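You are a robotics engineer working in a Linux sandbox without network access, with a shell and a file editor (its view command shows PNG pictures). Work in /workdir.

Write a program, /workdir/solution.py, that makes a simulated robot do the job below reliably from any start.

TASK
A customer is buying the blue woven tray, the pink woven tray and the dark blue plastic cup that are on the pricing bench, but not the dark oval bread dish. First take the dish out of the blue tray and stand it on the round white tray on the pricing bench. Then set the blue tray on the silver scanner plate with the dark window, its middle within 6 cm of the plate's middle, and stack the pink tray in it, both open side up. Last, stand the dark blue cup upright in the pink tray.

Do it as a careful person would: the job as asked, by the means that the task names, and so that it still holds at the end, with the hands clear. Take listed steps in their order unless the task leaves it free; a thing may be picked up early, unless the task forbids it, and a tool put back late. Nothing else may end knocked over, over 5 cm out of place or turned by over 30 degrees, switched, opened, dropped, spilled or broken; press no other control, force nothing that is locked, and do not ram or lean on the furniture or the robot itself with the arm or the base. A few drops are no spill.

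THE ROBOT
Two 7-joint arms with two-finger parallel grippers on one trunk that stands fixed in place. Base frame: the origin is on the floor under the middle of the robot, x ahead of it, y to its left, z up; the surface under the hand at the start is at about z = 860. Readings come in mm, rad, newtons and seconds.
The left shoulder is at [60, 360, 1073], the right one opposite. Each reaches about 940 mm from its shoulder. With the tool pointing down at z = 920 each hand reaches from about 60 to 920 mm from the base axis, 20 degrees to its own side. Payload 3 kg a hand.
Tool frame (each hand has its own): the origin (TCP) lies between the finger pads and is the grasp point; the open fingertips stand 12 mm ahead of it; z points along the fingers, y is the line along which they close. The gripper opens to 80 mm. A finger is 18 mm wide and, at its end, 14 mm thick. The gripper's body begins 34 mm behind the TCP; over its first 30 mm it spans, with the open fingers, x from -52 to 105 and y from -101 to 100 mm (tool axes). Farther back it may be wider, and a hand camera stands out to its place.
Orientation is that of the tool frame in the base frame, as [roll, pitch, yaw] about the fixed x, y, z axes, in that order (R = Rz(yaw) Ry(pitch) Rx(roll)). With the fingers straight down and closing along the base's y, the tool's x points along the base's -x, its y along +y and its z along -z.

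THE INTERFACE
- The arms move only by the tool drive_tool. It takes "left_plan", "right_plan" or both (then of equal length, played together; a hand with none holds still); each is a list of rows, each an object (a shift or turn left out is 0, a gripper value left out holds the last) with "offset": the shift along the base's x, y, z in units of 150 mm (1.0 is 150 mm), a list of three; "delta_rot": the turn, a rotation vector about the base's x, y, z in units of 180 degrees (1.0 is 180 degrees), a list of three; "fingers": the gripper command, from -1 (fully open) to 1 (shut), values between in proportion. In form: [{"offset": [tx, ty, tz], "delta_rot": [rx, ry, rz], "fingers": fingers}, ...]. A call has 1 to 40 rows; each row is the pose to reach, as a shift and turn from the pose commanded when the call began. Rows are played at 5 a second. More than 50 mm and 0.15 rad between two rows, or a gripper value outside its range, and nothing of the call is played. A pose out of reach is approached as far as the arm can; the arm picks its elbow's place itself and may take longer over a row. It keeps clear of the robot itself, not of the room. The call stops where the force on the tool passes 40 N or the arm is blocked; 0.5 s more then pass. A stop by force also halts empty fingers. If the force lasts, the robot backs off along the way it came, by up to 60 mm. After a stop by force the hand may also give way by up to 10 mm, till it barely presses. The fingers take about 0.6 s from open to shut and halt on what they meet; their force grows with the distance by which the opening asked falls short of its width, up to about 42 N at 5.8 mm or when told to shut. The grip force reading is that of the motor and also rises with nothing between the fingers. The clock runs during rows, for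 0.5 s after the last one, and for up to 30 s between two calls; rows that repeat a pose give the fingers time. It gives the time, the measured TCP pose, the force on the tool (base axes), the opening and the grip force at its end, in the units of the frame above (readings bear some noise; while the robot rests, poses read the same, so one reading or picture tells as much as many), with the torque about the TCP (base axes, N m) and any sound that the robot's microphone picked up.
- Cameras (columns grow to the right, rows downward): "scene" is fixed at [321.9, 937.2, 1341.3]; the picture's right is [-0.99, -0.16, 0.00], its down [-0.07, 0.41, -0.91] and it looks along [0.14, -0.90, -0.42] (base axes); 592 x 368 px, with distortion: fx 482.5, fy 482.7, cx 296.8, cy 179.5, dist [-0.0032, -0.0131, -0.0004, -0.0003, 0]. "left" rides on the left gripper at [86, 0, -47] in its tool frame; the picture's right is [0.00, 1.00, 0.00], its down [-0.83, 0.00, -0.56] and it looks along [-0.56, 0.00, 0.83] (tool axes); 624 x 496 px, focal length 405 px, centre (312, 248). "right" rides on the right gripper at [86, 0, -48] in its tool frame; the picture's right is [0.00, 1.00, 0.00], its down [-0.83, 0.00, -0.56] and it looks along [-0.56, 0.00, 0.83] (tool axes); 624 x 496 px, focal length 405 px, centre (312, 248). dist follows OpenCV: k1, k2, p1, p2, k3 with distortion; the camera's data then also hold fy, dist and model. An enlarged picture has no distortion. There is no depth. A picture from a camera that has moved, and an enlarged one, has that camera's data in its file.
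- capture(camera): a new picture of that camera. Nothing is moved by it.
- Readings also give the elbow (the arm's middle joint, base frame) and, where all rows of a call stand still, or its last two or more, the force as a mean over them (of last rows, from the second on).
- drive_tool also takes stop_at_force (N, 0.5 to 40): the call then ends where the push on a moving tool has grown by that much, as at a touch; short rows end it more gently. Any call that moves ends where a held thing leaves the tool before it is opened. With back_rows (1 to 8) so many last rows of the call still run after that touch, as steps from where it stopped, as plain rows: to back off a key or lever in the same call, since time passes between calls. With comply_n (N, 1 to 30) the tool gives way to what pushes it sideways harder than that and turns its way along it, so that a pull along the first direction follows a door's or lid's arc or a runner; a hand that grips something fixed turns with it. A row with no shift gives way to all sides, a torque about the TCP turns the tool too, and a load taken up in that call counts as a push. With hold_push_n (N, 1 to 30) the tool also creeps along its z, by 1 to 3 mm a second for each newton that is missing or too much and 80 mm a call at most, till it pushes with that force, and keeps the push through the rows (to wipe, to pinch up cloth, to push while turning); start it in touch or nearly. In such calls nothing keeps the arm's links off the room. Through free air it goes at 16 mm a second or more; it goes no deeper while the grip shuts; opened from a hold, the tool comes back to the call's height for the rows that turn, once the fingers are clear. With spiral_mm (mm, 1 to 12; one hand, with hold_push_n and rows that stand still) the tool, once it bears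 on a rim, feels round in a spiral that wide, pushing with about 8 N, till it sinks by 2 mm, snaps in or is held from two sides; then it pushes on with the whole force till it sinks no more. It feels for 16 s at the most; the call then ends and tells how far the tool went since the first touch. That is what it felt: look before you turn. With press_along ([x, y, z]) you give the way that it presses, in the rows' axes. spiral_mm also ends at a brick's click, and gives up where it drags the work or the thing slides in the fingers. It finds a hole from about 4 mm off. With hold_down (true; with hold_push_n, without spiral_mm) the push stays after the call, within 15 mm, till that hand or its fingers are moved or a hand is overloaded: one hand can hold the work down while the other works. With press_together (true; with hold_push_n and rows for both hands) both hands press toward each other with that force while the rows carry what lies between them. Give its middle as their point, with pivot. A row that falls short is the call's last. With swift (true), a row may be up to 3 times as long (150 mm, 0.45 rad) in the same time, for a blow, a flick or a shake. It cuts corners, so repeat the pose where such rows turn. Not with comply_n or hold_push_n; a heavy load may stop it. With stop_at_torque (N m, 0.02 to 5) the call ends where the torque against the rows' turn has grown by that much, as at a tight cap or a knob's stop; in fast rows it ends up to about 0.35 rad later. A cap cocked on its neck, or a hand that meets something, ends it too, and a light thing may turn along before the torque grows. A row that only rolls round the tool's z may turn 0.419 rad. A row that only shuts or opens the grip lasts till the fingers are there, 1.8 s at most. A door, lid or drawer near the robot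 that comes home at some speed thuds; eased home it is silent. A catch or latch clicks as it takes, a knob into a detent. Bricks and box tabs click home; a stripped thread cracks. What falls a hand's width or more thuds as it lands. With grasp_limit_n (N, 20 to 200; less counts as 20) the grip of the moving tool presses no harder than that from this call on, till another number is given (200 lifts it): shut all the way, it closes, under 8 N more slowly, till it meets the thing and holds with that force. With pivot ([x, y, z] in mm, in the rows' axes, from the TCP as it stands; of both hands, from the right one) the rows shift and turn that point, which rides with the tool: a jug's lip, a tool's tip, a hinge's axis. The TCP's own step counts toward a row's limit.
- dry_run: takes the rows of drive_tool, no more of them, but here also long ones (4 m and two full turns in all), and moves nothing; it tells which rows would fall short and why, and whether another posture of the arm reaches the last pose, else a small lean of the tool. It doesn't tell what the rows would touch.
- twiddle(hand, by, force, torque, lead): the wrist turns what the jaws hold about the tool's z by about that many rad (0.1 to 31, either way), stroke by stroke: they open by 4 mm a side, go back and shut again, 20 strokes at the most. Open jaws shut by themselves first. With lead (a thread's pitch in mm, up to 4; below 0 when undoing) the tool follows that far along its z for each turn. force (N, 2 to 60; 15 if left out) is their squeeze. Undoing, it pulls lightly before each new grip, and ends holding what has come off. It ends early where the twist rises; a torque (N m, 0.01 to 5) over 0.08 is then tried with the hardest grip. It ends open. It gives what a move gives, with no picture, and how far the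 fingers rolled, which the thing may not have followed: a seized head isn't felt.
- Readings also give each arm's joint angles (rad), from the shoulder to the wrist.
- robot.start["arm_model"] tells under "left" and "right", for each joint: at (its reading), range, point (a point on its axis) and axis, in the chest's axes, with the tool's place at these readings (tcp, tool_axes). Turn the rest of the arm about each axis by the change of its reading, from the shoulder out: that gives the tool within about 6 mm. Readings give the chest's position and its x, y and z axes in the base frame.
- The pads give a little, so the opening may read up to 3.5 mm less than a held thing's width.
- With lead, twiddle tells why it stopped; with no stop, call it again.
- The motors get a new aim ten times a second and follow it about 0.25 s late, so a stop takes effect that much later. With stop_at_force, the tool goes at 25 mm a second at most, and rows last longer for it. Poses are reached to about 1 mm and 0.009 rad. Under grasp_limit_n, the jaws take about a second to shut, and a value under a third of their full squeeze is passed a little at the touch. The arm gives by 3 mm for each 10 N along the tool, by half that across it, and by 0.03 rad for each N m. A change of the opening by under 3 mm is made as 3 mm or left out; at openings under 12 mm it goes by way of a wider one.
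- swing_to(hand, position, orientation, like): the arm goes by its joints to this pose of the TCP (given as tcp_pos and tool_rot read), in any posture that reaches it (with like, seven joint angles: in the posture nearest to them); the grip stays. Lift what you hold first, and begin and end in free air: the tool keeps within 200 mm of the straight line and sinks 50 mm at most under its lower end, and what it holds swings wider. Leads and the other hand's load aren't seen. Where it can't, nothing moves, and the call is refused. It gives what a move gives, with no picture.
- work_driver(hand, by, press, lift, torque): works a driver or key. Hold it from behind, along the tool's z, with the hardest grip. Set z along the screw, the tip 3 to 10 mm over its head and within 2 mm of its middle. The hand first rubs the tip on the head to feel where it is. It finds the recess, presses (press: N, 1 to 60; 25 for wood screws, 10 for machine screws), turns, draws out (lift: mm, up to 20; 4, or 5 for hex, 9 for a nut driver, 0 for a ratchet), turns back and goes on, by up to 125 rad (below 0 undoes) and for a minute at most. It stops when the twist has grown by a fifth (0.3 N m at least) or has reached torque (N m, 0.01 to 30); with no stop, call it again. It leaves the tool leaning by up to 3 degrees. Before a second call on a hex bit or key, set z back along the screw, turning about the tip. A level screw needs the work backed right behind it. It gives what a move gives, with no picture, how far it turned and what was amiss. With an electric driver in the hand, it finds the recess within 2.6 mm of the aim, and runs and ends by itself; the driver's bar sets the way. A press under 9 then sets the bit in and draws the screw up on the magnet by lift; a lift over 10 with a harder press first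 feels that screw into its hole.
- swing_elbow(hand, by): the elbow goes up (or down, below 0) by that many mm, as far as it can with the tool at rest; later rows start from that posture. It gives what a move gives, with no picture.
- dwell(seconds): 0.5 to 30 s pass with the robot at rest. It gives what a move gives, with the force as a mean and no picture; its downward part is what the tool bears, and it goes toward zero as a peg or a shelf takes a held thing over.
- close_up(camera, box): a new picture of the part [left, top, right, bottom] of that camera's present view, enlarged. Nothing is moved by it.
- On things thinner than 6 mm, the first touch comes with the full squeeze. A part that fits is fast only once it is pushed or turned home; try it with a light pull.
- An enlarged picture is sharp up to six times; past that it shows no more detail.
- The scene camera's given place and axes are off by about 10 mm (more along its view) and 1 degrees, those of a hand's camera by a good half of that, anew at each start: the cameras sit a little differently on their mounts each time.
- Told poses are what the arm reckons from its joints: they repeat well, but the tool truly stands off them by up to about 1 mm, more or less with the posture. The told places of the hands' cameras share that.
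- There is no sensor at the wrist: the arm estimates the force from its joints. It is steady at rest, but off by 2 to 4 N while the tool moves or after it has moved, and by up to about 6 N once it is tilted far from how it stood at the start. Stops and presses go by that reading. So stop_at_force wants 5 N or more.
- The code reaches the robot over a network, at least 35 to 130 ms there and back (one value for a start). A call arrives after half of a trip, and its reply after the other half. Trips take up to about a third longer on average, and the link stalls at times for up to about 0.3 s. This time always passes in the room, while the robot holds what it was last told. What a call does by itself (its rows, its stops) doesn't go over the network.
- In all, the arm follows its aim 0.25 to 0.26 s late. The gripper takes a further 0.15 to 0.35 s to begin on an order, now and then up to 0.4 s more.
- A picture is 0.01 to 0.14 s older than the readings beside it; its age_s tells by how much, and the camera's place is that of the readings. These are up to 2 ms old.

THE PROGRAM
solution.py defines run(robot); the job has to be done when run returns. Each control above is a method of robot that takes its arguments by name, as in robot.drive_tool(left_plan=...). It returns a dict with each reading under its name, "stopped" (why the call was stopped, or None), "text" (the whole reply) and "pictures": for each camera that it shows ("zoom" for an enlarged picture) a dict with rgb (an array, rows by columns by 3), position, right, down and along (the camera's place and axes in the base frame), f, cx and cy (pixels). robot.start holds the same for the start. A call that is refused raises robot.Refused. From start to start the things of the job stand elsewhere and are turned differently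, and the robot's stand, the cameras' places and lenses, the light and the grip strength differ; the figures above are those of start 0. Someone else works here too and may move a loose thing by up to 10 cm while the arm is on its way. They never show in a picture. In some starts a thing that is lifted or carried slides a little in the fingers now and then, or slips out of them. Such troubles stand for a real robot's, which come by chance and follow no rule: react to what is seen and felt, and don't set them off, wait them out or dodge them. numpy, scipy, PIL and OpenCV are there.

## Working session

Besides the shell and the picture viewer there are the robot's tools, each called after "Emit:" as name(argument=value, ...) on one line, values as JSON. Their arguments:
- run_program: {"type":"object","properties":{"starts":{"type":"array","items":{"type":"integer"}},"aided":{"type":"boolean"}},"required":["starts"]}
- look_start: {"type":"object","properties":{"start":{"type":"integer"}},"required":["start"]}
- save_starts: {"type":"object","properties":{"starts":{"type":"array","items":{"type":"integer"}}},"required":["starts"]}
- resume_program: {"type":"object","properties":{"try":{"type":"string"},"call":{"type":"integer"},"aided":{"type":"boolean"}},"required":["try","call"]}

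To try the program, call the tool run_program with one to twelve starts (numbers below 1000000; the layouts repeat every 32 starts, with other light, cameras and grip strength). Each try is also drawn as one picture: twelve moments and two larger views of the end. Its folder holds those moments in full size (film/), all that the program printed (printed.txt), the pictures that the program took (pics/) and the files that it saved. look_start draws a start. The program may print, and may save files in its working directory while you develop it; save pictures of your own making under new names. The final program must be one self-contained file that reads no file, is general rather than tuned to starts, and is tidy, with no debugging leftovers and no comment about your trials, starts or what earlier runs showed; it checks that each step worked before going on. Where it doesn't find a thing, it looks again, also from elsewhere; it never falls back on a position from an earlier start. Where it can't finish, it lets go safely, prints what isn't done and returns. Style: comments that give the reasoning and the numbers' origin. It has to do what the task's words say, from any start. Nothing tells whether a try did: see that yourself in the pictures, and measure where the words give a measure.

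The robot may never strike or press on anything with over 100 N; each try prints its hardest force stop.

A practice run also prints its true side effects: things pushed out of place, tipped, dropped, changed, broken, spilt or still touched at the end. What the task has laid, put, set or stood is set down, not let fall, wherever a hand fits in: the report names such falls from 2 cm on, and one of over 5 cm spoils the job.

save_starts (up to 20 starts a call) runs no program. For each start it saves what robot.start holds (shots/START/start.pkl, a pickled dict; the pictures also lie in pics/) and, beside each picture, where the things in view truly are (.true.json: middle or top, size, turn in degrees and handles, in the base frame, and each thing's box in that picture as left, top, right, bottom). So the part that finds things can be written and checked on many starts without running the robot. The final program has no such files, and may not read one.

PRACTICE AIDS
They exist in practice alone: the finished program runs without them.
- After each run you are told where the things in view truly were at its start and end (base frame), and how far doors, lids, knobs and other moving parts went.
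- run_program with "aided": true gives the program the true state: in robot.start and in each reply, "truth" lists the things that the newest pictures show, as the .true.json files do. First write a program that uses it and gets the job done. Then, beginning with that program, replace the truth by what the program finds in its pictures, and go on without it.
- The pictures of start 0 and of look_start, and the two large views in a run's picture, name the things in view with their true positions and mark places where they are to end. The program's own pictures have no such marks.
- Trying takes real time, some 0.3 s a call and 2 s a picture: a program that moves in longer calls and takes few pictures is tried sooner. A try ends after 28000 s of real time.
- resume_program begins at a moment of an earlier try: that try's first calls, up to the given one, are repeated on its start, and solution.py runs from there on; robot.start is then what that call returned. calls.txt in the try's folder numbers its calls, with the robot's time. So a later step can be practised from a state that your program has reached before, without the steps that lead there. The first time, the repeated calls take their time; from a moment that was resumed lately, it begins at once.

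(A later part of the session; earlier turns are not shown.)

```bash
cd /workdir/dev; cat p1_geom.py p2_vision.py
```

```text
"""Dish onto the round tray, blue tray onto the scanner plate, pink tray into it, cup into that.

The hand cameras are calibrated on the plate's window and then find every thing by fitting its
known outline to the pictures. The job is a loop: survey the bench, take the first step that is
not done, plan a clear grip and path for it, carry it out. A thing that was moved or has slipped
is simply found again by the next survey. All things are open vessels, so all are held alike, by
pinching the wall under the rim.

Lengths are in mm, angles in degrees, poses are 4 x 4 matrices in the base frame.
"""
import itertools
from dataclasses import dataclass, replace

import cv2
import numpy as np
from scipy.ndimage import maximum_filter1d
from scipy.optimize import least_squares
from scipy.spatial import ConvexHull, cKDTree
from scipy.spatial.transform import Rotation

BENCH = 860.0       # given with the robot's description
PLATE_TOP = 862.0   # the scanner plate is a 2 mm sheet on the bench
UP = np.array([0.0, 0.0, 1.0])


# ---------------------------------------------------------------- poses

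def make_pose(position=(0, 0, 0), rotation=np.eye(3)):
    pose = np.eye(4)
    pose[:3, :3], pose[:3, 3] = rotation, position
    return pose


def turn(axis, degrees):
    return Rotation.from_euler(axis, degrees, degrees=True).as_matrix()


def level_pose(x, y, z, yaw):
    return make_pose((x, y, z), turn("z", yaw))


def shifted(pose, offset):
    return make_pose(pose[:3, 3] + offset, pose[:3, :3])


def nudged(pose, step, about):
    """The pose shifted by step[:3] and turned by the rotation vector step[3:] (rad) round a point."""
    rotation = Rotation.from_rotvec(step[3:]).as_matrix()
    return make_pose(about + rotation @ (pose[:3, 3] - about) + step[:3], rotation @ pose[:3, :3])


def place(pose, points):
    return np.asarray(points) @ pose[:3, :3].T + pose[:3, 3]


def unit(vector):
    return vector / np.linalg.norm(vector, axis=-1, keepdims=True)


def heading(vector):
    return np.degrees(np.arctan2(vector[1], vector[0]))


def direction(degrees):
    return turn("z", degrees)[:, 0]


def wrap(degrees, period=360.0):
    return (degrees + period / 2) % period - period / 2


def yaw_of(pose):
    return heading(pose[:3, 0])


def tilt_of(pose):
    return np.degrees(np.arccos(np.clip(pose[2, 2], -1, 1)))


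def is_lying(pose):
    return tilt_of(pose) > 45


def apart(a, b):
    """Distance between two poses, seen from above."""
    return np.linalg.norm(a[:2, 3] - b[:2, 3])


def turned_like(pose, other, period):
    """The same placing of a symmetric thing, with its frame turned as near the other's as can be."""
    angle = yaw_of(np.linalg.inv(pose) @ other)
    return pose @ level_pose(0, 0, 0, angle - wrap(angle, period) if period else angle)


def rotation_between(a, b):
    return Rotation.from_matrix(b[:3, :3] @ a[:3, :3].T).as_rotvec()


def blend(a, b, share):
    step = np.r_[b[:3, 3] - a[:3, 3], rotation_between(a, b)]
    return nudged(a, share * step, a[:3, 3])


# ---------------------------------------------------------------- the things

def oval(half_x, half_y, z, power=2.0, count=120):
    angle = np.linspace(0, 2 * np.pi, count, endpoint=False)
    ray = np.c_[np.cos(angle), np.sin(angle)]
    ray /= (np.abs(ray) ** power).sum(1, keepdims=True) ** (1 / power)
    return np.c_[ray * (half_x, half_y), np.full(count, z)]


def oblong(corner, middle, z, counts=(48, 72)):
    """A rectangle whose sides bulge from the half sizes at a corner to those at mid-side."""
    across, along = ((np.arange(n) + 0.5) * 2 / n - 1 for n in counts)
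    end = np.c_[middle[0] + (corner[0] - middle[0]) * across ** 2, corner[1] * across]
    side = np.c_[-corner[0] * along, middle[1] + (corner[1] - middle[1]) * along ** 2]
    ring = np.vstack([end, side, -end, -side])
    return np.c_[ring, np.full(len(ring), z)]


def dipped(rim, depth, half_width):
    """A rim that sinks towards the middle of both its ends."""
    return rim - np.outer(depth * np.maximum(1 - (rim[:, 1] / half_width) ** 2, 0), UP)


def thin_out(points, spacing):
    return points[np.unique(np.round(points / spacing), axis=0, return_index=True)[1]]


@dataclass
class Shape:
    """An open vessel in its own frame: origin in the middle of its foot, x along its length."""
    label: str
    rim: np.ndarray         # outer edge of the rim, anticlockwise
    foot: np.ndarray        # edge of the floor, point for point under the rim
    colour: tuple           # RGB weights under which it is brighter than what surrounds it
    contrast: float         # its usual step in that colour, as a share of the local brightness
    period: float           # turn after which it looks the same; 0 if it is round
    floor: float = 0.0      # height of the floor's upper face
    wall: float = 0.0       # outward lean of the wall where it is pinched
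    pinch: tuple = (0, 0)   # distance out and height of the pinch: under the rim's lip, as deep as it allows

    def __post_init__(self):
        walls = [self.foot + share * (self.rim - self.foot) for share in np.linspace(1, 0, 22)]
        floor = [self.foot * share for share in np.linspace(1, 0, 30)]
        self.skin = thin_out(np.vstack(walls + floor), 6.0)
        self.corners = np.vstack([self.rim[::3], self.foot[::3]])
        tangent = np.roll(self.rim, -1, 0) - np.roll(self.rim, 1, 0)
        self.outward = unit(np.cross(tangent, self.rim - self.foot + 1e-6 * UP))   # the wall's normals
        self.height = self.rim[:, 2].max()
        self.radius = np.linalg.norm(self.rim[:, :2], axis=1).max()

    def bears(self, pose, points):
        """Whether any point is in the vessel or straight over it, by more than vision may be off."""
        corners = place(pose, self.corners)
        faces = ConvexHull(np.vstack([corners, corners + 200 * UP])).equations
        return (points @ faces[:, :3].T + faces[:, 3]).max(1).min() < -4

    def middle(self, pose):
        """Middle of the opening."""
        return place(pose, self.height * UP)

    def tipped(self, pose, degrees):
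        """The pose of a thing that leans, leaning further about its lowest point."""
        corners, axis = place(pose, self.corners), unit(np.cross(UP, pose[:3, 2]))
        return nudged(pose, np.r_[0, 0, 0, np.radians(degrees) * axis], corners[corners[:, 2].argmin()])


def woven_tray(label, colour, contrast):
    return Shape(label, dipped(oblong((200.3, 135.3), (204.7, 137.7), 61.0), 6.5, 135),
                 oblong((140.0, 96.0), (140.0, 108.0), 0.0), colour, contrast, 180,
                 floor=4.0, wall=26.0, pinch=(128.0, 48.5))


# Sizes and colour steps are measured on rectified pictures of the things themselves.
SHAPES = {
    "round": Shape("round white tray", oval(127.5, 127.5, 30.0), oval(100, 100, 0),
                   (1 / 3, 1 / 3, 1 / 3), 0.40, 0, floor=3.0),
    "blue": woven_tray("blue tray", (-1, 0.5, 0.5), 0.30),
    "pink": woven_tray("pink tray", (2, -0.5, -0.5), 0.45),
    "dish": Shape("bread dish", dipped(oval(132, 65.4, 66.4, 2.6), 3.7, 20), oval(83, 43, 0, 2.6),
                  (-1 / 3, -1 / 3, -1 / 3), 0.70, 180, wall=30.0, pinch=(60.0, 59.0)),
    "cup": Shape("dark blue cup", oval(37.2, 37.2, 99.5, count=48), oval(27.5, 27.5, 0, count=48),
                 (-1, 0, 1), 0.70, 0, wall=5.5, pinch=(33.3, 74.0)),
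}
LYING_CUP = replace(SHAPES["cup"], rim=oblong((50, 32), (50, 32), 32.0, (24, 32)),   # as seen from above
                    foot=oblong((50, 32), (50, 32), 0.0, (24, 32)), period=180)
WINDOW = Shape("scanner window", oblong((75, 55), (75, 55), 0.0, (24, 32)),
               oblong((75, 55), (75, 55), 0.0, (24, 32)), (0, -0.5, -0.5), 0.80, 180)


# ---------------------------------------------------------------- pictures

class View:
    """One picture with its camera's pose. `mount` is the correction found by calibration."""

    def __init__(self, picture, mount=np.zeros(6)):
        self.rgb = cv2.GaussianBlur(picture["rgb"].astype(np.float32), (0, 0), 0.7)
        self.f = picture["f"]
        self.centre = np.array([picture["cx"], picture["cy"]]) - 0.5
        axes = np.c_[picture["right"], picture["down"], picture["along"]]
        self.told = make_pose(picture["position"], Rotation.from_matrix(axes).as_matrix())
        self.covered = np.zeros(self.rgb.shape[:2], np.uint8)
        self.correct(mount)

    def correct(self, mount):
        self.pose = self.told @ make_pose(mount[:3], Rotation.from_rotvec(mount[3:]).as_matrix())

    def local(self, points):
        return (points - self.pose[:3, 3]) @ self.pose[:3, :3]

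    def project(self, points):
        """Pixels of base-frame points; what lies behind the camera lands far outside."""
        local = self.local(points)
        pixels = local[..., :2] / np.maximum(local[..., 2:], 1.0) * self.f + self.centre
        return np.where(local[..., 2:] > 20, pixels, -1e4)

    def cover(self, mask, points):
        """Mark the silhouette of a convex body."""
        points = points[self.local(points)[:, 2] > 20]
        if len(points) > 2:
            pixels = np.clip(self.project(points), -1e4, 1e4).astype(np.int32)
            cv2.fillConvexPoly(mask, cv2.convexHull(pixels), 1)

    def mask(self, bodies):
        """Where the robot or one of these bodies is in the way, widened for the edges' blur."""
        mask = self.covered.copy()
        for points in bodies:
            self.cover(mask, points)
        mask[[0, -1]] = mask[:, [0, -1]] = 1
        return cv2.dilate(mask, np.ones((7, 7), np.uint8))

    def sample(self, pixels):
        pixels = pixels.astype(np.float32)
        return cv2.remap(self.rgb, pixels[..., 0], pixels[..., 1], cv2.INTER_LINEAR,
                         borderMode=cv2.BORDER_REPLICATE)


def is_open(mask, pixels):
    column = np.clip(np.rint(pixels[..., 0]), 0, mask.shape[1] - 1).astype(int)
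    row = np.clip(np.rint(pixels[..., 1]), 0, mask.shape[0] - 1).astype(int)
    return mask[row, column] == 0


def colour_step(shape, inside, outside):
    """How much more like the thing one colour is than another; 1 for its usual edge.

    Dividing by the brightness makes this the same under any exposure and in shadow."""
    brightness = (inside + outside).mean(-1) / 2 + 10
    return (inside - outside) @ np.float32(shape.colour) / brightness / shape.contrast


def outline(view, shape, pose):
    """Base-frame points along a thing's outline in a view, in order, and which of them show.

    A flared vessel hides its walls under its rim; where an outer wall shows by more than the
    rim's lip covers (6 degrees), the rim makes no edge. The tall cup shows flanks and foot too."""
    rim = place(pose, shape.rim)
    if shape.height < shape.radius:
        slant = (unit(view.pose[:3, 3] - rim) * (shape.outward @ pose[:3, :3].T)).sum(1)
        return rim, (slant < 0.1) | (shape.height == 0)
    points = np.vstack([rim, place(pose, shape.foot)])
    hull = points[cv2.convexHull(view.project(points).astype(np.float32), returnPoints=False)[:, 0]]
    hull = np.vstack([hull, hull[:1]])
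    along = np.r_[0, np.cumsum(np.linalg.norm(np.diff(hull, axis=0), axis=1))]
    stops = np.linspace(0, along[-1], 80, endpoint=False)
    return np.stack([np.interp(stops, along, column) for column in hull.T], 1), np.ones(80, bool)


def outline_pixels(view, mask, shape, pose):
    """The outline's points that are in plain view: (points, pixels, outward normals, their share)."""
    points, shown = outline(view, shape, pose)
    tangent = unit(np.roll(points, -1, 0) - np.roll(points, 1, 0) + 1e-9)
    pixels = view.project(points)
    normal = unit((view.project(points + 0.5 * tangent) - pixels)[:, ::-1] * (1, -1) + 1e-9)
    inward = view.project(points + 0.005 * (points.mean(0) - points)) - pixels
    normal *= -np.sign((normal * inward).sum(1, keepdims=True))
    shown &= is_open(mask, pixels)
    return points[shown], pixels[shown], normal[shown], shown.mean()


def match_edges(view, shape, pixels, normal, reach, zoom=1.0):
    """Offset (px) from each pixel along its normal to the thing's edge, and whether one is there.

    Edges are rounded, so from close by (`zoom` pixels a mm) they are sought in coarser steps."""
    offsets = np.arange(-reach - 3.5, reach + 3.6, 0.5)
    zoom = np.broadcast_to(zoom, len(pixels))
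    step = (normal * zoom[:, None])[:, None]
    line = pixels[:, None] + offsets[:, None] * step
    profile = sum(view.sample(line + aside * step[..., ::-1] * (1, -1)) for aside in (-1.5, 0, 1.5)) / 3
    # The edge is placed by the plain difference, which blur does not bias towards the dark side.
    slope = (profile[:, 3:-9] - profile[:, 9:-3]) @ np.float32(shape.colour)
    offsets = offsets[6:-6]
    best = (slope * (1 - 0.4 * (offsets / reach) ** 2))[:, 1:-1].argmax(1) + 1
    rows = np.arange(len(pixels))
    before, peak, after = (slope[rows, best + k] for k in (-1, 0, 1))
    fine = np.clip((after - before) / np.maximum(2 * peak - before - after, 1e-3) / 2, -1, 1)
    sharp, soft = (colour_step(shape, profile[rows, best + 6 - k], profile[rows, best + 6 + k]) for k in (3, 6))
    return (offsets[best] + 0.5 * fine) * zoom, np.maximum(sharp, soft) > 0.25


@dataclass
class Fit:
    pose: np.ndarray
    shown: float     # share of the outline in plain view, in the view that shows most
    support: float   # share of the outline in view that lies on an edge of the right colour
    points: int      # how many points that is
    doubt: float = 0.0   # by how much more support an unlikely pose has to make up for that

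    @property
    def merit(self):
        return self.support - self.doubt


# How far (mm, mm, mm, rad, rad, rad) a fit may take a thing from its first guess.
STANDING = np.array([6, 6, 0.01, 1e-4, 1e-4, 0.04])
RESTING = np.array([6, 6, 3, 0.02, 0.02, 0.04])
FALLEN = np.array([10, 10, 5, 0.2, 0.2, 0.2])
ANY_POSE = np.array([30, 30, 30, 0.3, 0.3, 0.3])
IN_GRIP = np.array([3, 3, 3, 0.1, 0.1, 0.1])
UNCALIBRATED = np.array([10, 10, 10, 0.03, 0.03, 0.04])


def fit_outline(sights, shape, pose, freedom, pivot=None):
    """Move a pose until the outline lies on the edges in all sights, each a (view, mask).

    Edges are sought within a shrinking reach, in pixels, or in mm where a pixel is less. Each
    picture may shift a little by itself: a calibrated camera is still 0.4 mm and 0.0015 rad off."""
    slack = [0.4 + 0.0015 * np.linalg.norm(view.local(pose[:3, 3])) for view, _ in sights]
    shows_turn = shape.period or is_lying(pose)
    freedom = np.r_[freedom * (1, 1, 1, 1, 1, 1 if shows_turn else 0.1), np.repeat(slack, 2)]
    moved = np.zeros(len(freedom))
    for reach in (9, 6, 4, 3, 3):
        about = shape.middle(pose) if pivot is None else pivot
        rows, misses, on_edge, shown = [np.zeros((0, len(moved)))], [[]], [[]], 0.0
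        for index, (view, mask) in enumerate(sights):
            own = slice(6 + 2 * index, 8 + 2 * index)
            seen_at = shifted(pose, view.pose[:3, :2] @ moved[own])
            points, pixels, normal, share = outline_pixels(view, mask, shape, seen_at)
            if len(points) < 5:
                continue
            local = view.local(points)
            scale = view.f / local[:, 2]
            miss, strong = match_edges(view, shape, pixels, normal, reach, np.maximum(scale * 0.7, 1))
            by_local = np.c_[normal, -(normal * local[:, :2]).sum(1) / local[:, 2]] * scale[:, None]
            by_point = by_local @ view.pose[:3, :3].T
            slopes = np.zeros((len(points), len(moved)))
            slopes[:, :6] = np.c_[by_point, np.cross(points - about, by_point)]
            slopes[:, own] = by_local[:, :2]
            # An edge is good to about 0.6 px, the modelled shape to about 0.8 mm.
            noise = np.hypot(0.6, 0.8 * scale)
            rows.append((slopes / noise[:, None])[strong])
            misses.append((miss / noise)[strong])
            on_edge.append(strong & (np.abs(miss) < 2 * noise))
            shown = max(shown, share)
        rows, misses, on_edge = np.vstack(rows), np.concatenate(misses), np.concatenate(on_edge)
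        step = np.zeros(len(moved))
        for _ in range(4):
            # Stray edges are weighted down; neighbours err alike, so ten points count as one.
            weight = 0.1 / (1 + ((misses - rows @ step) / (0.4 * reach)) ** 2) ** 2
            step = np.linalg.solve(rows.T @ (rows * weight[:, None]) + np.diag(freedom ** -2.0),
                                   rows.T @ (weight * misses) - moved / freedom ** 2)
        moved += step
        pose = nudged(pose, step[:6], about)
    return Fit(pose, shown, on_edge.sum() / max(len(on_edge), 1), on_edge.sum())


def blueness(sights, pose):
    """How much bluer a tray's inside is than its surroundings: about 1 if it is blue, -0.2 if pink.

    Both have one outline and a pale lip, so their edges alone do not tell them apart."""
    steps = [0.0]
    for view, mask in sights:
        pixels = view.project(np.array([place(pose, SHAPES["blue"].rim * (k, k, 1)) for k in (0.88, 1.12)]))
        steps += list(colour_step(SHAPES["blue"], *view.sample(pixels))[is_open(mask, pixels).all(0)])
    return np.median(steps)


def standing_guesses(sights, shape, foot_z, area, count=3):
    """The likeliest poses of a thing that stands upright with its middle in an area (x0, y0, x1, y1).

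    The pictures are rectified at the rim's height, and the rim is slid and turned over them."""
    cell, gap, ways = 4.0, 2, 24
    border = int(shape.radius / cell) + 2
    xs, ys = (np.arange(low - border * cell, high + (border + 1) * cell, cell)
              for low, high in (area[::2], area[1::2]))
    plane = np.stack(np.meshgrid(xs, ys, [foot_z + shape.height], indexing="ij"), -1)[:, :, 0]
    votes = np.full((ways,) + plane.shape[:2], np.nan, np.float32)
    for view, mask in sights:
        pixels = view.project(plane)
        flat = cv2.GaussianBlur(view.sample(pixels), (0, 0), 0.6)
        hidden = ~is_open(mask, pixels)
        for way in range(ways):
            dx, dy = gap * direction(way * 360 / ways)[:2]
            inside, outside = (cv2.warpAffine(flat, np.float32([[1, 0, s * dy], [0, 1, s * dx]]),
                                              flat.shape[1::-1], borderMode=cv2.BORDER_REPLICATE)
                               for s in (1, -1))
            vote = np.clip(colour_step(shape, inside, outside) / 0.7, -0.3, 1)
            votes[way] = np.fmax(votes[way], np.where(hidden, np.nan, vote))
    votes = np.nan_to_num(votes, nan=0.25)  # what no camera sees speaks only a little for a pose

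    skip = len(shape.rim) // 48
    rim = shape.rim[skip // 2::skip]
    facing = heading((np.roll(shape.rim, -1, 0) - np.roll(shape.rim, 1, 0))[skip // 2::skip].T) - 90
    # Turn in steps that move the rim's far points by two cells.
    yaws = np.arange(0, shape.period or 1, np.degrees(2 * cell / shape.radius))
    size = (len(xs) - 2 * border, len(ys) - 2 * border)
    best, best_yaw = np.full(size, -1.0), np.zeros(size)
    for yaw in yaws:
        cells = np.rint(rim @ turn("z", yaw).T / cell).astype(int)[:, :2] + border
        way = np.rint((facing + yaw) * ways / 360).astype(int) % ways
        score = sum(votes[w, i:i + size[0], j:j + size[1]] for w, (i, j) in zip(way, cells)) / len(rim)
        best_yaw[score > best] = yaw
        best = np.maximum(best, score)
    guesses = []
    for _ in range(count):
        i, j = np.unravel_index(best.argmax(), size)
        guesses.append(level_pose(xs[i + border], ys[j + border], foot_z, best_yaw[i, j]))
        best[max(i - 6, 0):i + 7, max(j - 6, 0):j + 7] = -1
    return guesses


def fit_window(views, area):
    """The scanner's window in the picture that shows it best; uncalibrated ones disagree on its place.

    Gaps in the outline weigh heavily, for the black label beside the window can pass for its end."""
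    fits = [fit_outline(sights, WINDOW, guess, UNCALIBRATED)
            for sights in ([(view, view.mask([]))] for view in views)
            for guess in standing_guesses(sights, WINDOW, PLATE_TOP, area)]
    return max(fits, key=lambda fit: fit.points * fit.support ** 4)


def calibrate(views, window):
    """The camera's error on its mount and the window's pose, from views of the fixed window.

    Seen with the hand turned, the mount's error turns along while the window stays put."""
    edges, near = [], np.r_[window[:2, 3] - 60, window[:2, 3] + 60]
    for view in views:
        pose = turned_like(fit_window([view], near).pose, window, WINDOW.period)
        points, pixels, normal, _ = outline_pixels(view, view.mask([]), WINDOW, pose)
        miss, strong = match_edges(view, WINDOW, pixels, normal, 3)
        good = strong & (np.abs(miss) < 1.5)
        edges.append((place(np.linalg.inv(pose), points[good]),
                      (pixels + miss[:, None] * normal)[good], normal[good]))

    def window_at(unknown):
        return level_pose(*(window[:2, 3] + unknown[6:8]), PLATE_TOP, yaw_of(window) + unknown[8])

    def misses(unknown):
        # Expected sizes: mount 4 mm and 0.007 rad an axis, edge bias 0.3 px, each arm pose 0.5 mm.
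        parts = [unknown[:3] / 4, unknown[3:6] / 0.007, unknown[9:10] / 0.3, unknown[10:] / 0.5]
        for view, slack, (points, pixels, normal) in zip(views, unknown[10:].reshape(-1, 3), edges):
            view.correct(unknown[:6])
            seen = view.project(place(window_at(unknown), points) + slack)
            parts.append((((seen - pixels) * normal).sum(1) + unknown[9]) / 0.5)
        return np.concatenate(parts)

    found = least_squares(misses, np.zeros(10 + 3 * len(views)), x_scale="jac", loss="soft_l1", f_scale=3)
    return found.x[:6], window_at(found.x)
```

```bash
cd /workdir/dev; cat p3_arms.py p4_plan.py
```

```text
# ---------------------------------------------------------------- the arms

HANDS = ("left", "right")
OTHER = {"left": "right", "right": "left"}
SIDE = {"left": 1, "right": -1}
SHOULDER = {hand: np.array([60.0, 360.0 * SIDE[hand], 1073.0]) for hand in HANDS}
WRIST = (0, 0, -207.0)   # the wrist's middle in the tool frame, from the arm model
CAMERA = make_pose((86, 0, -47.5), turn("y", -34.1) @ turn("z", 90))   # right, down, along

# Steps per row (mm, rad): the drive allows 50 and 0.15; a thing held by its rim is swung gently.
BRISK, GENTLE, SLOW = (46.0, 0.135), (26.0, 0.075), (12.0, 0.05)


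def box_corners(low, high):
    return np.array(list(itertools.product(*zip(low, high))), float)


def box_skin(low, high, spacing=8.0):
    axes = [np.linspace(a, b, int(np.ceil((b - a) / spacing)) + 1) for a, b in zip(low, high)]
    points = np.stack(np.meshgrid(*axes), -1).reshape(-1, 3)
    return points[((points == low) | (points == high)).any(1)]


# Boxes in the tool frame: the gripper's body as described, its camera, and the wrist behind both.
HAND_BOXES = (((-52, -101, -104), (34, 101, -34)), ((34, -24, -104), (105, 24, -34)),
              ((-75, -75, -280), (75, 75, -104)))
HAND_SKIN = np.vstack([box_skin(*box, spacing) for box, spacing in zip(HAND_BOXES, (8, 8, 15))])


def fingers(opening, margin=0.0):
    """Corners of both fingers in the tool frame; they thicken from 14 mm towards the body."""
    inner = opening / 2 - margin
    corners = [(x * (9 + margin), y, z) for x in (-1, 1)
               for z, thick in ((12 + margin, 14), (-34, 28)) for y in (inner, inner + thick + 2 * margin)]
    return [np.array(corners) * (1, side, 1) for side in (-1, 1)]


def hand_skin(*openings):
    shares = np.linspace(0, 1, 8)[:, None, None]
    shanks = [tip + shares * (root - tip) for opening in openings for corners in fingers(opening)
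              for tip, root in [(corners[corners[:, 2] > 0], corners[corners[:, 2] < 0])]]
    return np.vstack([HAND_SKIN] + [shank.reshape(-1, 3) for shank in shanks])


def wrist_twist(hand, pose):
    """Roughly how far the last joint is from the middle of its range, which ends at 164 degrees.

    In the middle, the camera is turned 45 degrees from facing the shoulder."""
    arm = heading(place(pose, WRIST) - SHOULDER[hand])
    return wrap(heading(-pose[:3, 0]) - arm + 45 * SIDE[hand])


def turn_needed(hand, a, b):
    """The turn about the vertical from tool pose a to b, the way round that the wrist allows."""
    arm = [heading(place(pose, WRIST) - SHOULDER[hand]) for pose in (a, b)]
    return wrist_twist(hand, b) - wrist_twist(hand, a) + wrap(arm[1] - arm[0])


def stretch(hand, pose):
    return np.linalg.norm(place(pose, WRIST) - SHOULDER[hand])


def within_reach(hand, pose, spare=0.0):
    """A quick test; the dry run has the last word. The arm is folded at 270 mm, straight at 805."""
    return 270 + spare < stretch(hand, pose) < 798 - spare and abs(wrist_twist(hand, pose)) < 172 - spare / 2


def densify(hand, start, keys, pace):
    """Poses from the start through all key poses, no farther apart than the pace."""
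    poses = []
    for a, b in zip([start] + keys, keys):
        swing = turn_needed(hand, a, b)
        unswung = make_pose(b[:3, 3], turn("z", -swing) @ b[:3, :3])
        rest = rotation_between(a, unswung)
        angle = np.hypot(np.radians(swing) + rest[2], np.linalg.norm(rest[:2]))
        count = int(max(np.linalg.norm(b[:3, 3] - a[:3, 3]) / pace[0], angle / pace[1])) + 1
        for share in np.arange(1, count + 1) / count:
            pose = blend(a, unswung, share)
            poses.append(make_pose(pose[:3, 3], turn("z", share * swing) @ pose[:3, :3]))
    return poses


def plan_rows(start, poses):
    """Rows for drive_tool. A rotation vector is continued past half a turn instead of flipping."""
    rows, last = [], np.zeros(3)
    for pose in poses:
        vector = rotation_between(start, pose)
        if np.linalg.norm(vector - last) > np.pi:
            vector = vector - 2 * np.pi * unit(vector + 1e-9)
        last = vector
        rows.append({"offset": ((pose[:3, 3] - start[:3, 3]) / 150).tolist(),
                     "delta_rot": (vector / np.pi).tolist()})
    return rows


def looking_at(eye, target, facing):
    """The tool pose whose camera looks from the eye at the target, the fingers towards `facing`."""
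    along = unit(np.asarray(target, float) - eye)
    down = unit(np.cross(along, direction(facing + 90)))
    return make_pose(eye, np.c_[np.cross(down, along), down, along]) @ np.linalg.inv(CAMERA)


class Arms:
    """Absolute moves, grips and calibrated pictures on top of the robot's calls."""

    def __init__(self, robot):
        self.robot = robot
        self.reading = robot.start
        self.aim = {hand: self.measured(hand) for hand in HANDS}
        self.mount = {hand: np.zeros(6) for hand in HANDS}
        self.shut = {hand: False for hand in HANDS}

    def measured(self, hand):
        rotation = Rotation.from_euler("xyz", self.reading[hand + "_tool_rot"]).as_matrix()
        return make_pose(self.reading[hand + "_tcp_pos"], rotation)

    def opening(self, hand):
        return self.reading[hand + "_opening"]

    def holds(self, hand):
        """Shut on nothing the fingers read 0; on the thinnest wall, a tray's, about 2 mm."""
        return self.shut[hand] and self.opening(hand) > 0.7

    def play(self, paths, opening=None, **options):
        """Play a list of poses for each hand given. True if nothing stopped or held back an arm."""
        length = max(map(len, paths.values()))
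        paths = {hand: poses + poses[-1:] * (length - len(poses)) for hand, poses in paths.items()}
        calls = -(-length // 40)
        for part in np.array_split(np.arange(length), calls):
            plans = {hand + "_plan": plan_rows(self.aim[hand], [poses[i] for i in part])
                     for hand, poses in paths.items()}
            if opening is not None:
                for row in itertools.chain(*plans.values()):
                    row["fingers"] = 1 - opening / 40
                self.shut.update(dict.fromkeys(paths, opening == 0))
            self.reading = self.robot.drive_tool(**plans, **options)
            # Rows count from the commanded pose. A load bends the arm off it, but only a call
            # that is cut short resets it to the measured one.
            if self.reading["stopped"] or "out of reach" in self.reading["text"]:
                self.aim.update({hand: self.measured(hand) for hand in paths})
                return False
            self.aim.update({hand: poses[part[-1]] for hand, poses in paths.items()})
        return True

    def is_wound_up(self, hand):
        """The shoulder's first and third joints can drift against each other till one is at its end."""
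        return np.abs(self.reading[hand + "_joint angles"][0:3:2]).max() > 1.0

    def raise_elbow(self, hand):
        """Close to its shoulder the arm leans back and swings its elbow out. Reaching forward from
        there would lead the elbow round the shoulder, and wind the arm up."""
        _, lean, swing = self.reading[hand + "_joint angles"][:3]
        if lean < 0 and abs(swing) > 0.6:
            self.reading = self.robot.swing_elbow(hand=hand, by=200)

    def reset_posture(self, hand):
        """Swing an arm that is in free air back to how it stood at the start."""
        start = self.robot.start
        try:
            self.reading = self.robot.swing_to(hand=hand, position=start[hand + "_tcp_pos"],
                                               orientation=start[hand + "_tool_rot"],
                                               like=start[hand + "_joint angles"])
        except self.robot.Refused as refusal:
            print(f"The {hand} arm stays as it is: {refusal}")
        self.aim[hand] = self.measured(hand)

    def move(self, hand, keys, pace=BRISK, **options):
        return self.move_both({hand: keys}, pace, **options)

    def move_both(self, keys, pace=BRISK, **options):
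        """Go through key poses; the last is held for one row, so that a picture is not blurred."""
        paths = {hand: densify(hand, self.aim[hand], poses + poses[-1:], pace)
                 for hand, poses in keys.items()}
        return self.play(paths, **options)

    def set_fingers(self, hand, opening, **options):
        return self.play({hand: [self.aim[hand]] * 3}, opening, **options)

    def can_follow(self, hand, other_pose, keys):
        """Dry-run a path of up to 30 key poses, with the other hand at a given pose."""
        other = OTHER[hand]
        poses = densify(hand, self.aim[hand], keys, (400, 0.8))[:40]
        aside = densify(other, self.aim[other], [other_pose], (400, 0.8))
        aside += aside[-1:] * (len(poses) - len(aside))
        try:
            reply = self.robot.dry_run(**{hand + "_plan": plan_rows(self.aim[hand], poses),
                                          other + "_plan": plan_rows(self.aim[other], aside)})
        except self.robot.Refused:
            return False
        return "fall short" not in reply["text"]

    def look(self, hand):
        """A picture from a hand's camera, with the fingers and the other arm masked."""
        view = View(self.robot.capture(camera=hand)["pictures"][hand], self.mount[hand])
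        for side in HANDS:
            for corners in fingers(self.opening(side), margin=4):
                view.cover(view.covered, place(self.measured(side), corners))
        other = self.measured(OTHER[hand])
        for box in HAND_BOXES:
            view.cover(view.covered, place(other, box_corners(*box)))
        joints = (place(other, WRIST), self.reading[OTHER[hand] + "_elbow"])
        link = box_corners((-70,) * 3, (70,) * 3)
        view.cover(view.covered, np.vstack([link + joint for joint in joints]))
        return view


# ---------------------------------------------------------------- planning

# The counter's built-in fittings, as boxes in the plate's frame, measured on pictures.
FITTINGS = np.array([
    [(243, -1000, 0), (400, 1000, 300)],    # jar, spare cups and bottle along the back wall
    [(220, -220, 0), (400, 135, 70)],       # keys and label roll
    [(220, 135, 0), (400, 215, 200)],       # hand scanner
    [(250, -140, 0), (400, 40, 450)],       # display
    [(85, -357, 0), (320, -223, 110)],      # label printer
    [(140, -1000, 0), (400, -380, 90)],     # stamp and pens
    [(-460, -1000, 0), (400, -680, 40)],    # cloth
    [(-154, 835, 0), (400, 1000, 900)],     # shelves
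], float)
FRONT_EDGE = -455.0     # of the bench, in the plate's frame

BACK_OFF = 70.0         # from a pinch back along the fingers to where they are clear of the rim
AIR = 1120.0            # a TCP this high passes over everything loose, however the hand is turned
TIGHT, ROOMY = 6.0, 22.0    # least gap allowed (vision is good to 2 mm), and the gap that is plenty
HEADROOM = 15.0         # under a carried thing: enough to pass, little to fall if it slips
SPARE = 12.0            # of the reach is left unplanned, for the corrections after later looks
PRESS = 2.0             # aiming this much too low makes sure of the landing and costs under 10 N
NEAR = 40.0             # a thing this near its goal is set down without another look
NEST = 5.0              # one tray rests this much higher in the other


@dataclass
class Grip:
    opening: float      # on the way in and out
    holding: float      # what the fingers shut to
    force: float        # N at most
    draw: float         # the thing is first drawn back along the fingers,
    lift: float         # then lifted straight up, and only then turned or carried

    def __post_init__(self):
        self.skin = hand_skin(self.opening, self.holding)


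# On a wall, with 20 mm of play to each side and the full squeeze.
PINCH = Grip(opening=44, holding=0, force=200, draw=0, lift=30)
# Round a fallen cup: lightly, out from under any rim it has rolled to, high enough to swing it upright.
CLASP = Grip(opening=80, holding=70, force=20, draw=40, lift=70)


class Room:
    """The fittings and the given things as obstacles: a point cloud and a map of heights."""
    CELL, HALF = 5.0, 220

    def __init__(self, plate, poses, keep_free=()):
        self.to_plate = np.linalg.inv(plate)
        self.heights = np.zeros((2 * self.HALF, 2 * self.HALF), np.float32)
        bodies = [[place(plate, box_corners(*box))] for box in FITTINGS]
        clouds = [np.zeros((1, 3)), *keep_free]
        for name, pose in poses.items():
            # Hands and things come from above, so the space under a flared rim counts as filled.
            rim = place(pose, SHAPES[name].rim)
            clouds += [place(pose, SHAPES[name].skin)] + [rim - drop * UP for drop in range(0, 60, 6)]
            bodies.append([place(pose, SHAPES[name].corners), place(pose, SHAPES[name].foot + SHAPES[name].floor * UP)])
        self.tree = cKDTree(np.vstack(clouds))
        # From the lowest body up, draw its top and then, for a vessel, its floor.
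        for part in itertools.chain(*sorted(bodies, key=lambda parts: parts[0][:, 2].max())):
            cv2.fillConvexPoly(self.heights, cv2.convexHull(self.cells(part)), part[:, 2].max() - BENCH)
        self.heights = cv2.dilate(self.heights, cv2.getStructuringElement(cv2.MORPH_ELLIPSE, (7, 7)))

    def cells(self, points):
        cells = np.rint(place(self.to_plate, points)[:, :2] / self.CELL) + self.HALF
        return np.clip(cells, 0, 2 * self.HALF - 1).astype(np.int32)

    def gap(self, points):
        local = place(self.to_plate, points)[:, None]
        outside = np.maximum(np.maximum(FITTINGS[:, 0] - local, local - FITTINGS[:, 1]), 0)
        return min(self.tree.query(points, distance_upper_bound=ROOMY)[0].min(),
                   np.sqrt((outside ** 2).sum(2).min()), ROOMY)

    def hand_gap(self, grip, tool):
        points = place(tool, grip.skin)
        return min(self.gap(points), points[:, 2].min() - BENCH)

    def approach_gap(self, grip, tool):
        """The hand's least gap at a grip and on its way in."""
        gap = self.hand_gap(grip, tool)
        return gap if gap < TIGHT else min(gap, self.hand_gap(grip, backed_off(tool)))

    def rise(self, points):
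        """How far the points must be raised to be over everything within 15 mm of them."""
        column, row = self.cells(points).T
        return (BENCH + self.heights[row, column] - points[:, 2]).max()


def crowding(gap):
    """Cost of a gap: nothing when roomy, 2 when tight, and forbidden below that."""
    return 2 * ((ROOMY - gap) / (ROOMY - TIGHT)) ** 2 if gap >= TIGHT else np.inf


def strain(hand, tool):
    """Cost of a pose near the wrist's limit, so close that the elbow swings out, so far that the
    arm is nearly straight, or on the other arm's side."""
    twist, reach = abs(wrist_twist(hand, tool)), stretch(hand, tool)
    excess = ((twist - 140) / 40, (twist - 158) / 4, (330 - reach) / 30, (reach - 760) / 40,
              -SIDE[hand] * tool[1, 3] / 300)
    return np.maximum(excess, 0).sum()


def pinches(shape):
    """(cost, tool pose in the thing's frame) for each way to pinch it with the pads flat on the wall.

    Long things are taken at mid-side, where their weight has the least leverage."""
    bearings = (90, -90) if shape.period else range(0, 360, 20)
    offsets = (0, 30, -30) if shape.radius > 200 else (0,)
    lean = np.radians(shape.wall)
    for bearing, offset, side in itertools.product(bearings, offsets, (1, -1)):
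        out, along = direction(bearing), direction(bearing + 90)
        x, z = side * along, -(out * np.sin(lean) + UP * np.cos(lean))
        position = out * shape.pinch[0] + UP * shape.pinch[1] + offset * along
        yield abs(offset) / 30, make_pose(position, np.c_[x, np.cross(z, x), z])


def clasps(shape, pose):
    """The same for the cup on its side, taken from above round its body, 13 mm from the mouth.

    The more the hand leans towards the mouth now, the less it leans once the cup stands. With the
    TCP 8 mm over the cup's axis, the gripper's body clears the rim."""
    top = direction(heading(pose[2, :3]))
    for lean, side in itertools.product((5, 15, 25, 35, 45), (1, -1)):
        z, y = -(top * np.cos(np.radians(lean)) + UP * np.sin(np.radians(lean))), side * np.cross(UP, top)
        yield (45 - lean) / 20, make_pose((shape.height - 13) * UP - 8 * z, np.c_[np.cross(y, z), y, z])


def upright(tool, degrees):
    """The tool rolled about the rim towards the vertical, which lifts the gripper's low corner."""
    return tool @ make_pose(rotation=turn("x", degrees * np.sign(tool[2, 1])))


def rolls(shape):
    """(cost, degrees) by which the hand may stand more upright than the wall at pick or release."""
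    return [(degrees / 10, degrees) for degrees in (0, 5, 10, 14, 18, 22, 26) if degrees <= shape.wall]


def backed_off(tool, distance=BACK_OFF):
    return shifted(tool, -distance * tool[:3, 2])


def in_air(hand, tool):
    """Straight above, or drawn towards the shoulder where that would stretch the arm."""
    raised = shifted(tool, max(AIR - tool[2, 3], 0) * UP)
    return shifted(raised, max(stretch(hand, raised) - 770, 0) * direction(heading(SHOULDER[hand] - tool[:3, 3])))


def drooping(shape, held):
    """Where a thing's skin gets to if it slides down to its rim in the pinch.

    The lip then parts the pads, and the thing sags by its leverage: a tray by 12 degrees."""
    sag = np.radians(shape.pinch[0] / 11) * unit(np.cross(held[:3, 3], UP))
    return place(nudged(np.eye(4), np.r_[0, 0, shape.pinch[1] - shape.height, sag], held[:3, 3]), shape.skin)


@dataclass
class Target:
    """Where a thing is to go: (cost, pose) for each acceptable pose, and the vessel that is in."""
    goals: list
    vessel: str = None
    aside: bool = False     # only out of the way for now


def release_pose(name, target, goal, held, roll):
    """The tool's pose when it lets go. The sag in the grip ends as the thing lands.

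    A finger does not fit between nested walls, so a tray is let go with its far side resting in
    the other (6 degrees of roll) and the outer fingertip 4 mm over that one's rim (27 mm up)."""
    sag = max(np.degrees(np.arcsin(abs(held[2, 1]))) - SHAPES[name].wall, 0)
    if name == "pink" and target.vessel:
        return shifted(upright(goal @ held, sag + max(roll, 6)), 27 * UP)
    return shifted(upright(goal @ held, sag + roll), -PRESS * UP)


@dataclass
class Plan:
    cost: float
    name: str
    hand: str
    grip: Grip
    held: np.ndarray    # the tool in the thing's frame while it is carried
    pick: np.ndarray
    goal: np.ndarray = None
    put: np.ndarray = None


class Planner:
    """Chooses hand, pinch, goal and route for bringing one thing to a target."""

    def __init__(self, plate, poses, name, target, keep_free=()):
        self.name, self.shape, self.pose, self.target = name, SHAPES[name], poses[name], target
        others = {other: pose for other, pose in poses.items() if other != name}
        self.room = Room(plate, others)
        self.fallen_cup = name == "cup" and is_lying(self.pose)
        self.loaded = any(self.shape.bears(self.pose, place(pose, SHAPES[other].skin))
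                          for other, pose in others.items())
        others.pop(target.vessel, None)
        # The finger that lets go of a tray or the dish is meant to come close to the vessel's rim.
        self.beside = self.room if name == "cup" else Room(plate, others)
        reserved = Room(plate, others, keep_free)
        least = TIGHT if target.vessel == "blue" else 0   # where one tray stands, the other fits too
        # A goal close beside something taller than the vessels would mean a high carry.
        goals = [(cost + crowding(max(reserved.gap(skin), least)) + max(reserved.rise(skin) - 70, 0) / 50, goal)
                 for cost, goal in target.goals for skin in [place(goal, self.shape.skin)]]
        self.goals = sorted((item for item in goals if item[0] < np.inf), key=lambda item: item[0])

    def plans(self):
        """All plans that are clear and in reach, the best first; none while it bears another thing."""
        if self.loaded and not self.fallen_cup:
            return []
        grip, ways = (CLASP, clasps(self.shape, self.pose)) if self.fallen_cup else (PINCH, pinches(self.shape))
        plans = []
        for hand, (cost, held) in itertools.product(HANDS, ways):
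            picks = [(more + strain(hand, tool) + crowding(self.room.approach_gap(grip, tool)), tool)
                     for more, roll in rolls(self.shape) for tool in [upright(self.pose @ held, roll)]
                     if within_reach(hand, tool, SPARE) and within_reach(hand, backed_off(tool), SPARE)]
            if picks:
                more, pick = min(picks, key=lambda item: item[0])
                plans.append(self.with_ending(Plan(cost + more, self.name, hand, grip, held, pick), SPARE))
        return sorted(filter(None, plans), key=lambda plan: plan.cost)

    def with_ending(self, plan, spare):
        """The plan with the best goal and release for its grip, or None."""
        best, bound = None, np.inf
        for (cost, goal), (more, roll) in itertools.product(self.goals, rolls(self.shape)):
            cost += plan.cost + more
            if cost >= bound:
                continue
            put = release_pose(self.name, self.target, goal, plan.held, roll)
            if within_reach(plan.hand, put, spare) and within_reach(plan.hand, shifted(put, 80 * UP), spare):
                cost += strain(plan.hand, put) + abs(turn_needed(plan.hand, plan.pick, put)) / 300
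                cost += crowding(self.beside.hand_gap(plan.grip, put)) if cost < bound else 0
                if cost < bound:
                    best, bound = replace(plan, cost=cost, goal=goal, put=put), cost
        return best

    def route(self, plan, start):
        """Tool poses that carry the thing level and as low as it can go from `start` to over its goal.

        The turn is tried early, throughout and late, and the way straight and bowed. On a long
        way there has to be room for the thing to droop."""
        hand, held = plan.hand, plan.held
        cloud = np.vstack([place(held, hand_skin(plan.grip.holding)), self.shape.skin]
                          + [drooping(self.shape, held)] * int(apart(start, plan.goal) > NEAR))
        yaw = heading((start @ held)[:3, 0]) - heading(held[:3, 0])
        swing = turn_needed(hand, level_pose(*start[:3, 3], yaw) @ held, plan.goal @ held)
        way = plan.goal[:3, 3] - start[:3, 3]
        length = np.linalg.norm(way[:2])
        shares = np.linspace(0, 1, int((length + abs(np.radians(swing)) * self.shape.radius) / 20) + 2)
        best, bound = None, np.inf
        for (begin, end), bow in itertools.product(((0, 1), (0, 0.6), (0.4, 1)), (0, 0.15, -0.15, 0.3, -0.3)):
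            spots = start[:3, 3] + np.outer(shares, way) + bow * np.outer(np.sin(np.pi * shares), np.cross(UP, way))
            yaws = yaw + swing * np.clip((shares - begin) / (end - begin), 0, 1)
            poses = [level_pose(x, y, BENCH, angle) for (x, y, _), angle in zip(spots, yaws)]
            lifts = maximum_filter1d([self.room.rise(place(pose, cloud)) for pose in poses], 3) + HEADROOM
            lifts = np.minimum(np.maximum.accumulate(lifts), np.maximum.accumulate(lifts[::-1])[::-1])
            tools = [shifted(pose, lift * UP) @ held for pose, lift in zip(poses, lifts)]
            cost = lifts.max() + lifts.mean() + 100 * abs(bow) + 10 * (end - begin < 1)
            if cost < bound and lifts.max() < 220 and all(within_reach(hand, tool) for tool in tools):
                best, bound = tools, cost
        return best


def floor_pose(name, pose):
    """The level frame on a vessel's floor."""
    return level_pose(*pose[:2, 3], pose[2, 3] + SHAPES[name].floor, yaw_of(pose))


def target_for(name, plate, poses):
    """Where the task wants a thing."""
    if name == "dish":
        # Crosswise, and up to 22 mm off the middle away from the plate: the trays need the room.
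        floor = floor_pose("round", poses["round"])
        away = np.clip((360 - apart(floor, plate)) / 3, 0, 22) * -plate[:3, 0]
        return Target([(abs(off) / 10, level_pose(*(floor[:3, 3] + away), yaw_of(plate) + yaw + off))
                       for yaw in (90, -90) for off in (0, 15, -15, 30, -30)], "round")
    if name == "blue":
        # Of the 60 mm that the task allows, 45 may be used to keep clear of the neighbours.
        grid = [(x, y) for x in range(-45, 46, 15) for y in range(-45, 46, 15) if np.hypot(x, y) <= 45]
        return Target([((x * x + y * y) / 45 ** 2 + abs(off) / 20, plate @ level_pose(x, y, 0, yaw + off))
                       for x, y in grid for yaw in (90, -90) for off in (0, 7, -7, 15, -15)])
    if name == "pink":
        return Target([(0, poses["blue"] @ level_pose(0, 0, NEST, yaw)) for yaw in (0, 180)], "blue")
    # The cup's foot (radius 28) stays 15 mm inside the tray's floor (138 by 94 from the middle).
    floor = floor_pose("pink", poses["pink"])
    return Target([(np.hypot(x, y) / 100, floor @ level_pose(x, y, 0, yaw))
                   for x in (0, 45, -45, 90, -90) for y in (0, 25, -25, 50, -50)
                   for yaw in range(0, 360, 30)], "pink")


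def remoteness(shape, pose, wish):
    """Cost of a pose that differs from a wished-for one."""
    turned = abs(wrap(yaw_of(pose) - yaw_of(wish), shape.period)) if shape.period else 0
    return apart(pose, wish) / 150 + turned / 50


def parking_for(name, plate, pose, wish, limit=np.inf):
    """Places on the bare bench round a thing's pose, the more like a wished-for pose the better."""
    shape = SHAPES[name]
    turns = (0, 20, -20, 50, -50, 80, -80) if shape.period else range(0, 360, 60)
    shifts = np.arange(-5, 6) * (80 if is_lying(pose) else 40)   # a hand that is nearly level needs room
    goals = [level_pose(pose[0, 3] + x, pose[1, 3] + y, BENCH, yaw_of(pose) + off)
             for x, y, off in itertools.product(shifts, shifts, turns)]
    return Target([(cost, goal) for goal in goals if (cost := remoteness(shape, goal, wish)) < limit
                   and place(np.linalg.inv(plate) @ goal, shape.foot)[:, 0].min() > FRONT_EDGE + 40], aside=True)


def direct_choices(name, plate, poses):
    """(cost, planner, plan) for each way to do a step, or first to put aside a thing that crowds it."""
    target = target_for(name, plate, poses)
    planner = Planner(plate, poses, name, target)
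    options = [(plan.cost, planner, plan) for plan in planner.plans()]
    for blocker in {"dish": ["cup", "pink", "blue"], "blue": ["cup", "pink"], "pink": ["cup"], "cup": []}[name]:
        if blocker not in poses:
            continue
        rest = {other: pose for other, pose in poses.items() if other != blocker}
        for free in Planner(plate, rest, name, target).plans()[:1]:
            cost = free.cost + 2.5   # an extra move is worth a little more than one tight gap
            if all(cost < option[0] for option in options):
                needed = [place(tool, free.grip.skin) for tool in (free.pick, backed_off(free.pick), free.put)]
                needed.append(place(free.goal, SHAPES[name].skin))
                parking = parking_for(blocker, plate, poses[blocker], poses[blocker])
                aside = Planner(plate, poses, blocker, parking, needed)
                options += [(cost + plan.cost / 100, aside, plan) for plan in aside.plans()]
    return options


def halfway_choices(name, plate, poses):
    """The same for taking a thing part of the way, where no one grip reaches from pick to goal."""
    options = []
    for _, goal in Planner(plate, poses, name, target_for(name, plate, poses)).goals[:1]:
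        closer = np.inf if is_lying(poses[name]) else remoteness(SHAPES[name], poses[name], goal) - 0.25
        planner = Planner(plate, poses, name, parking_for(name, plate, poses[name], goal, closer))
        options += [(plan.cost, planner, plan) for plan in planner.plans()]
    return options
```

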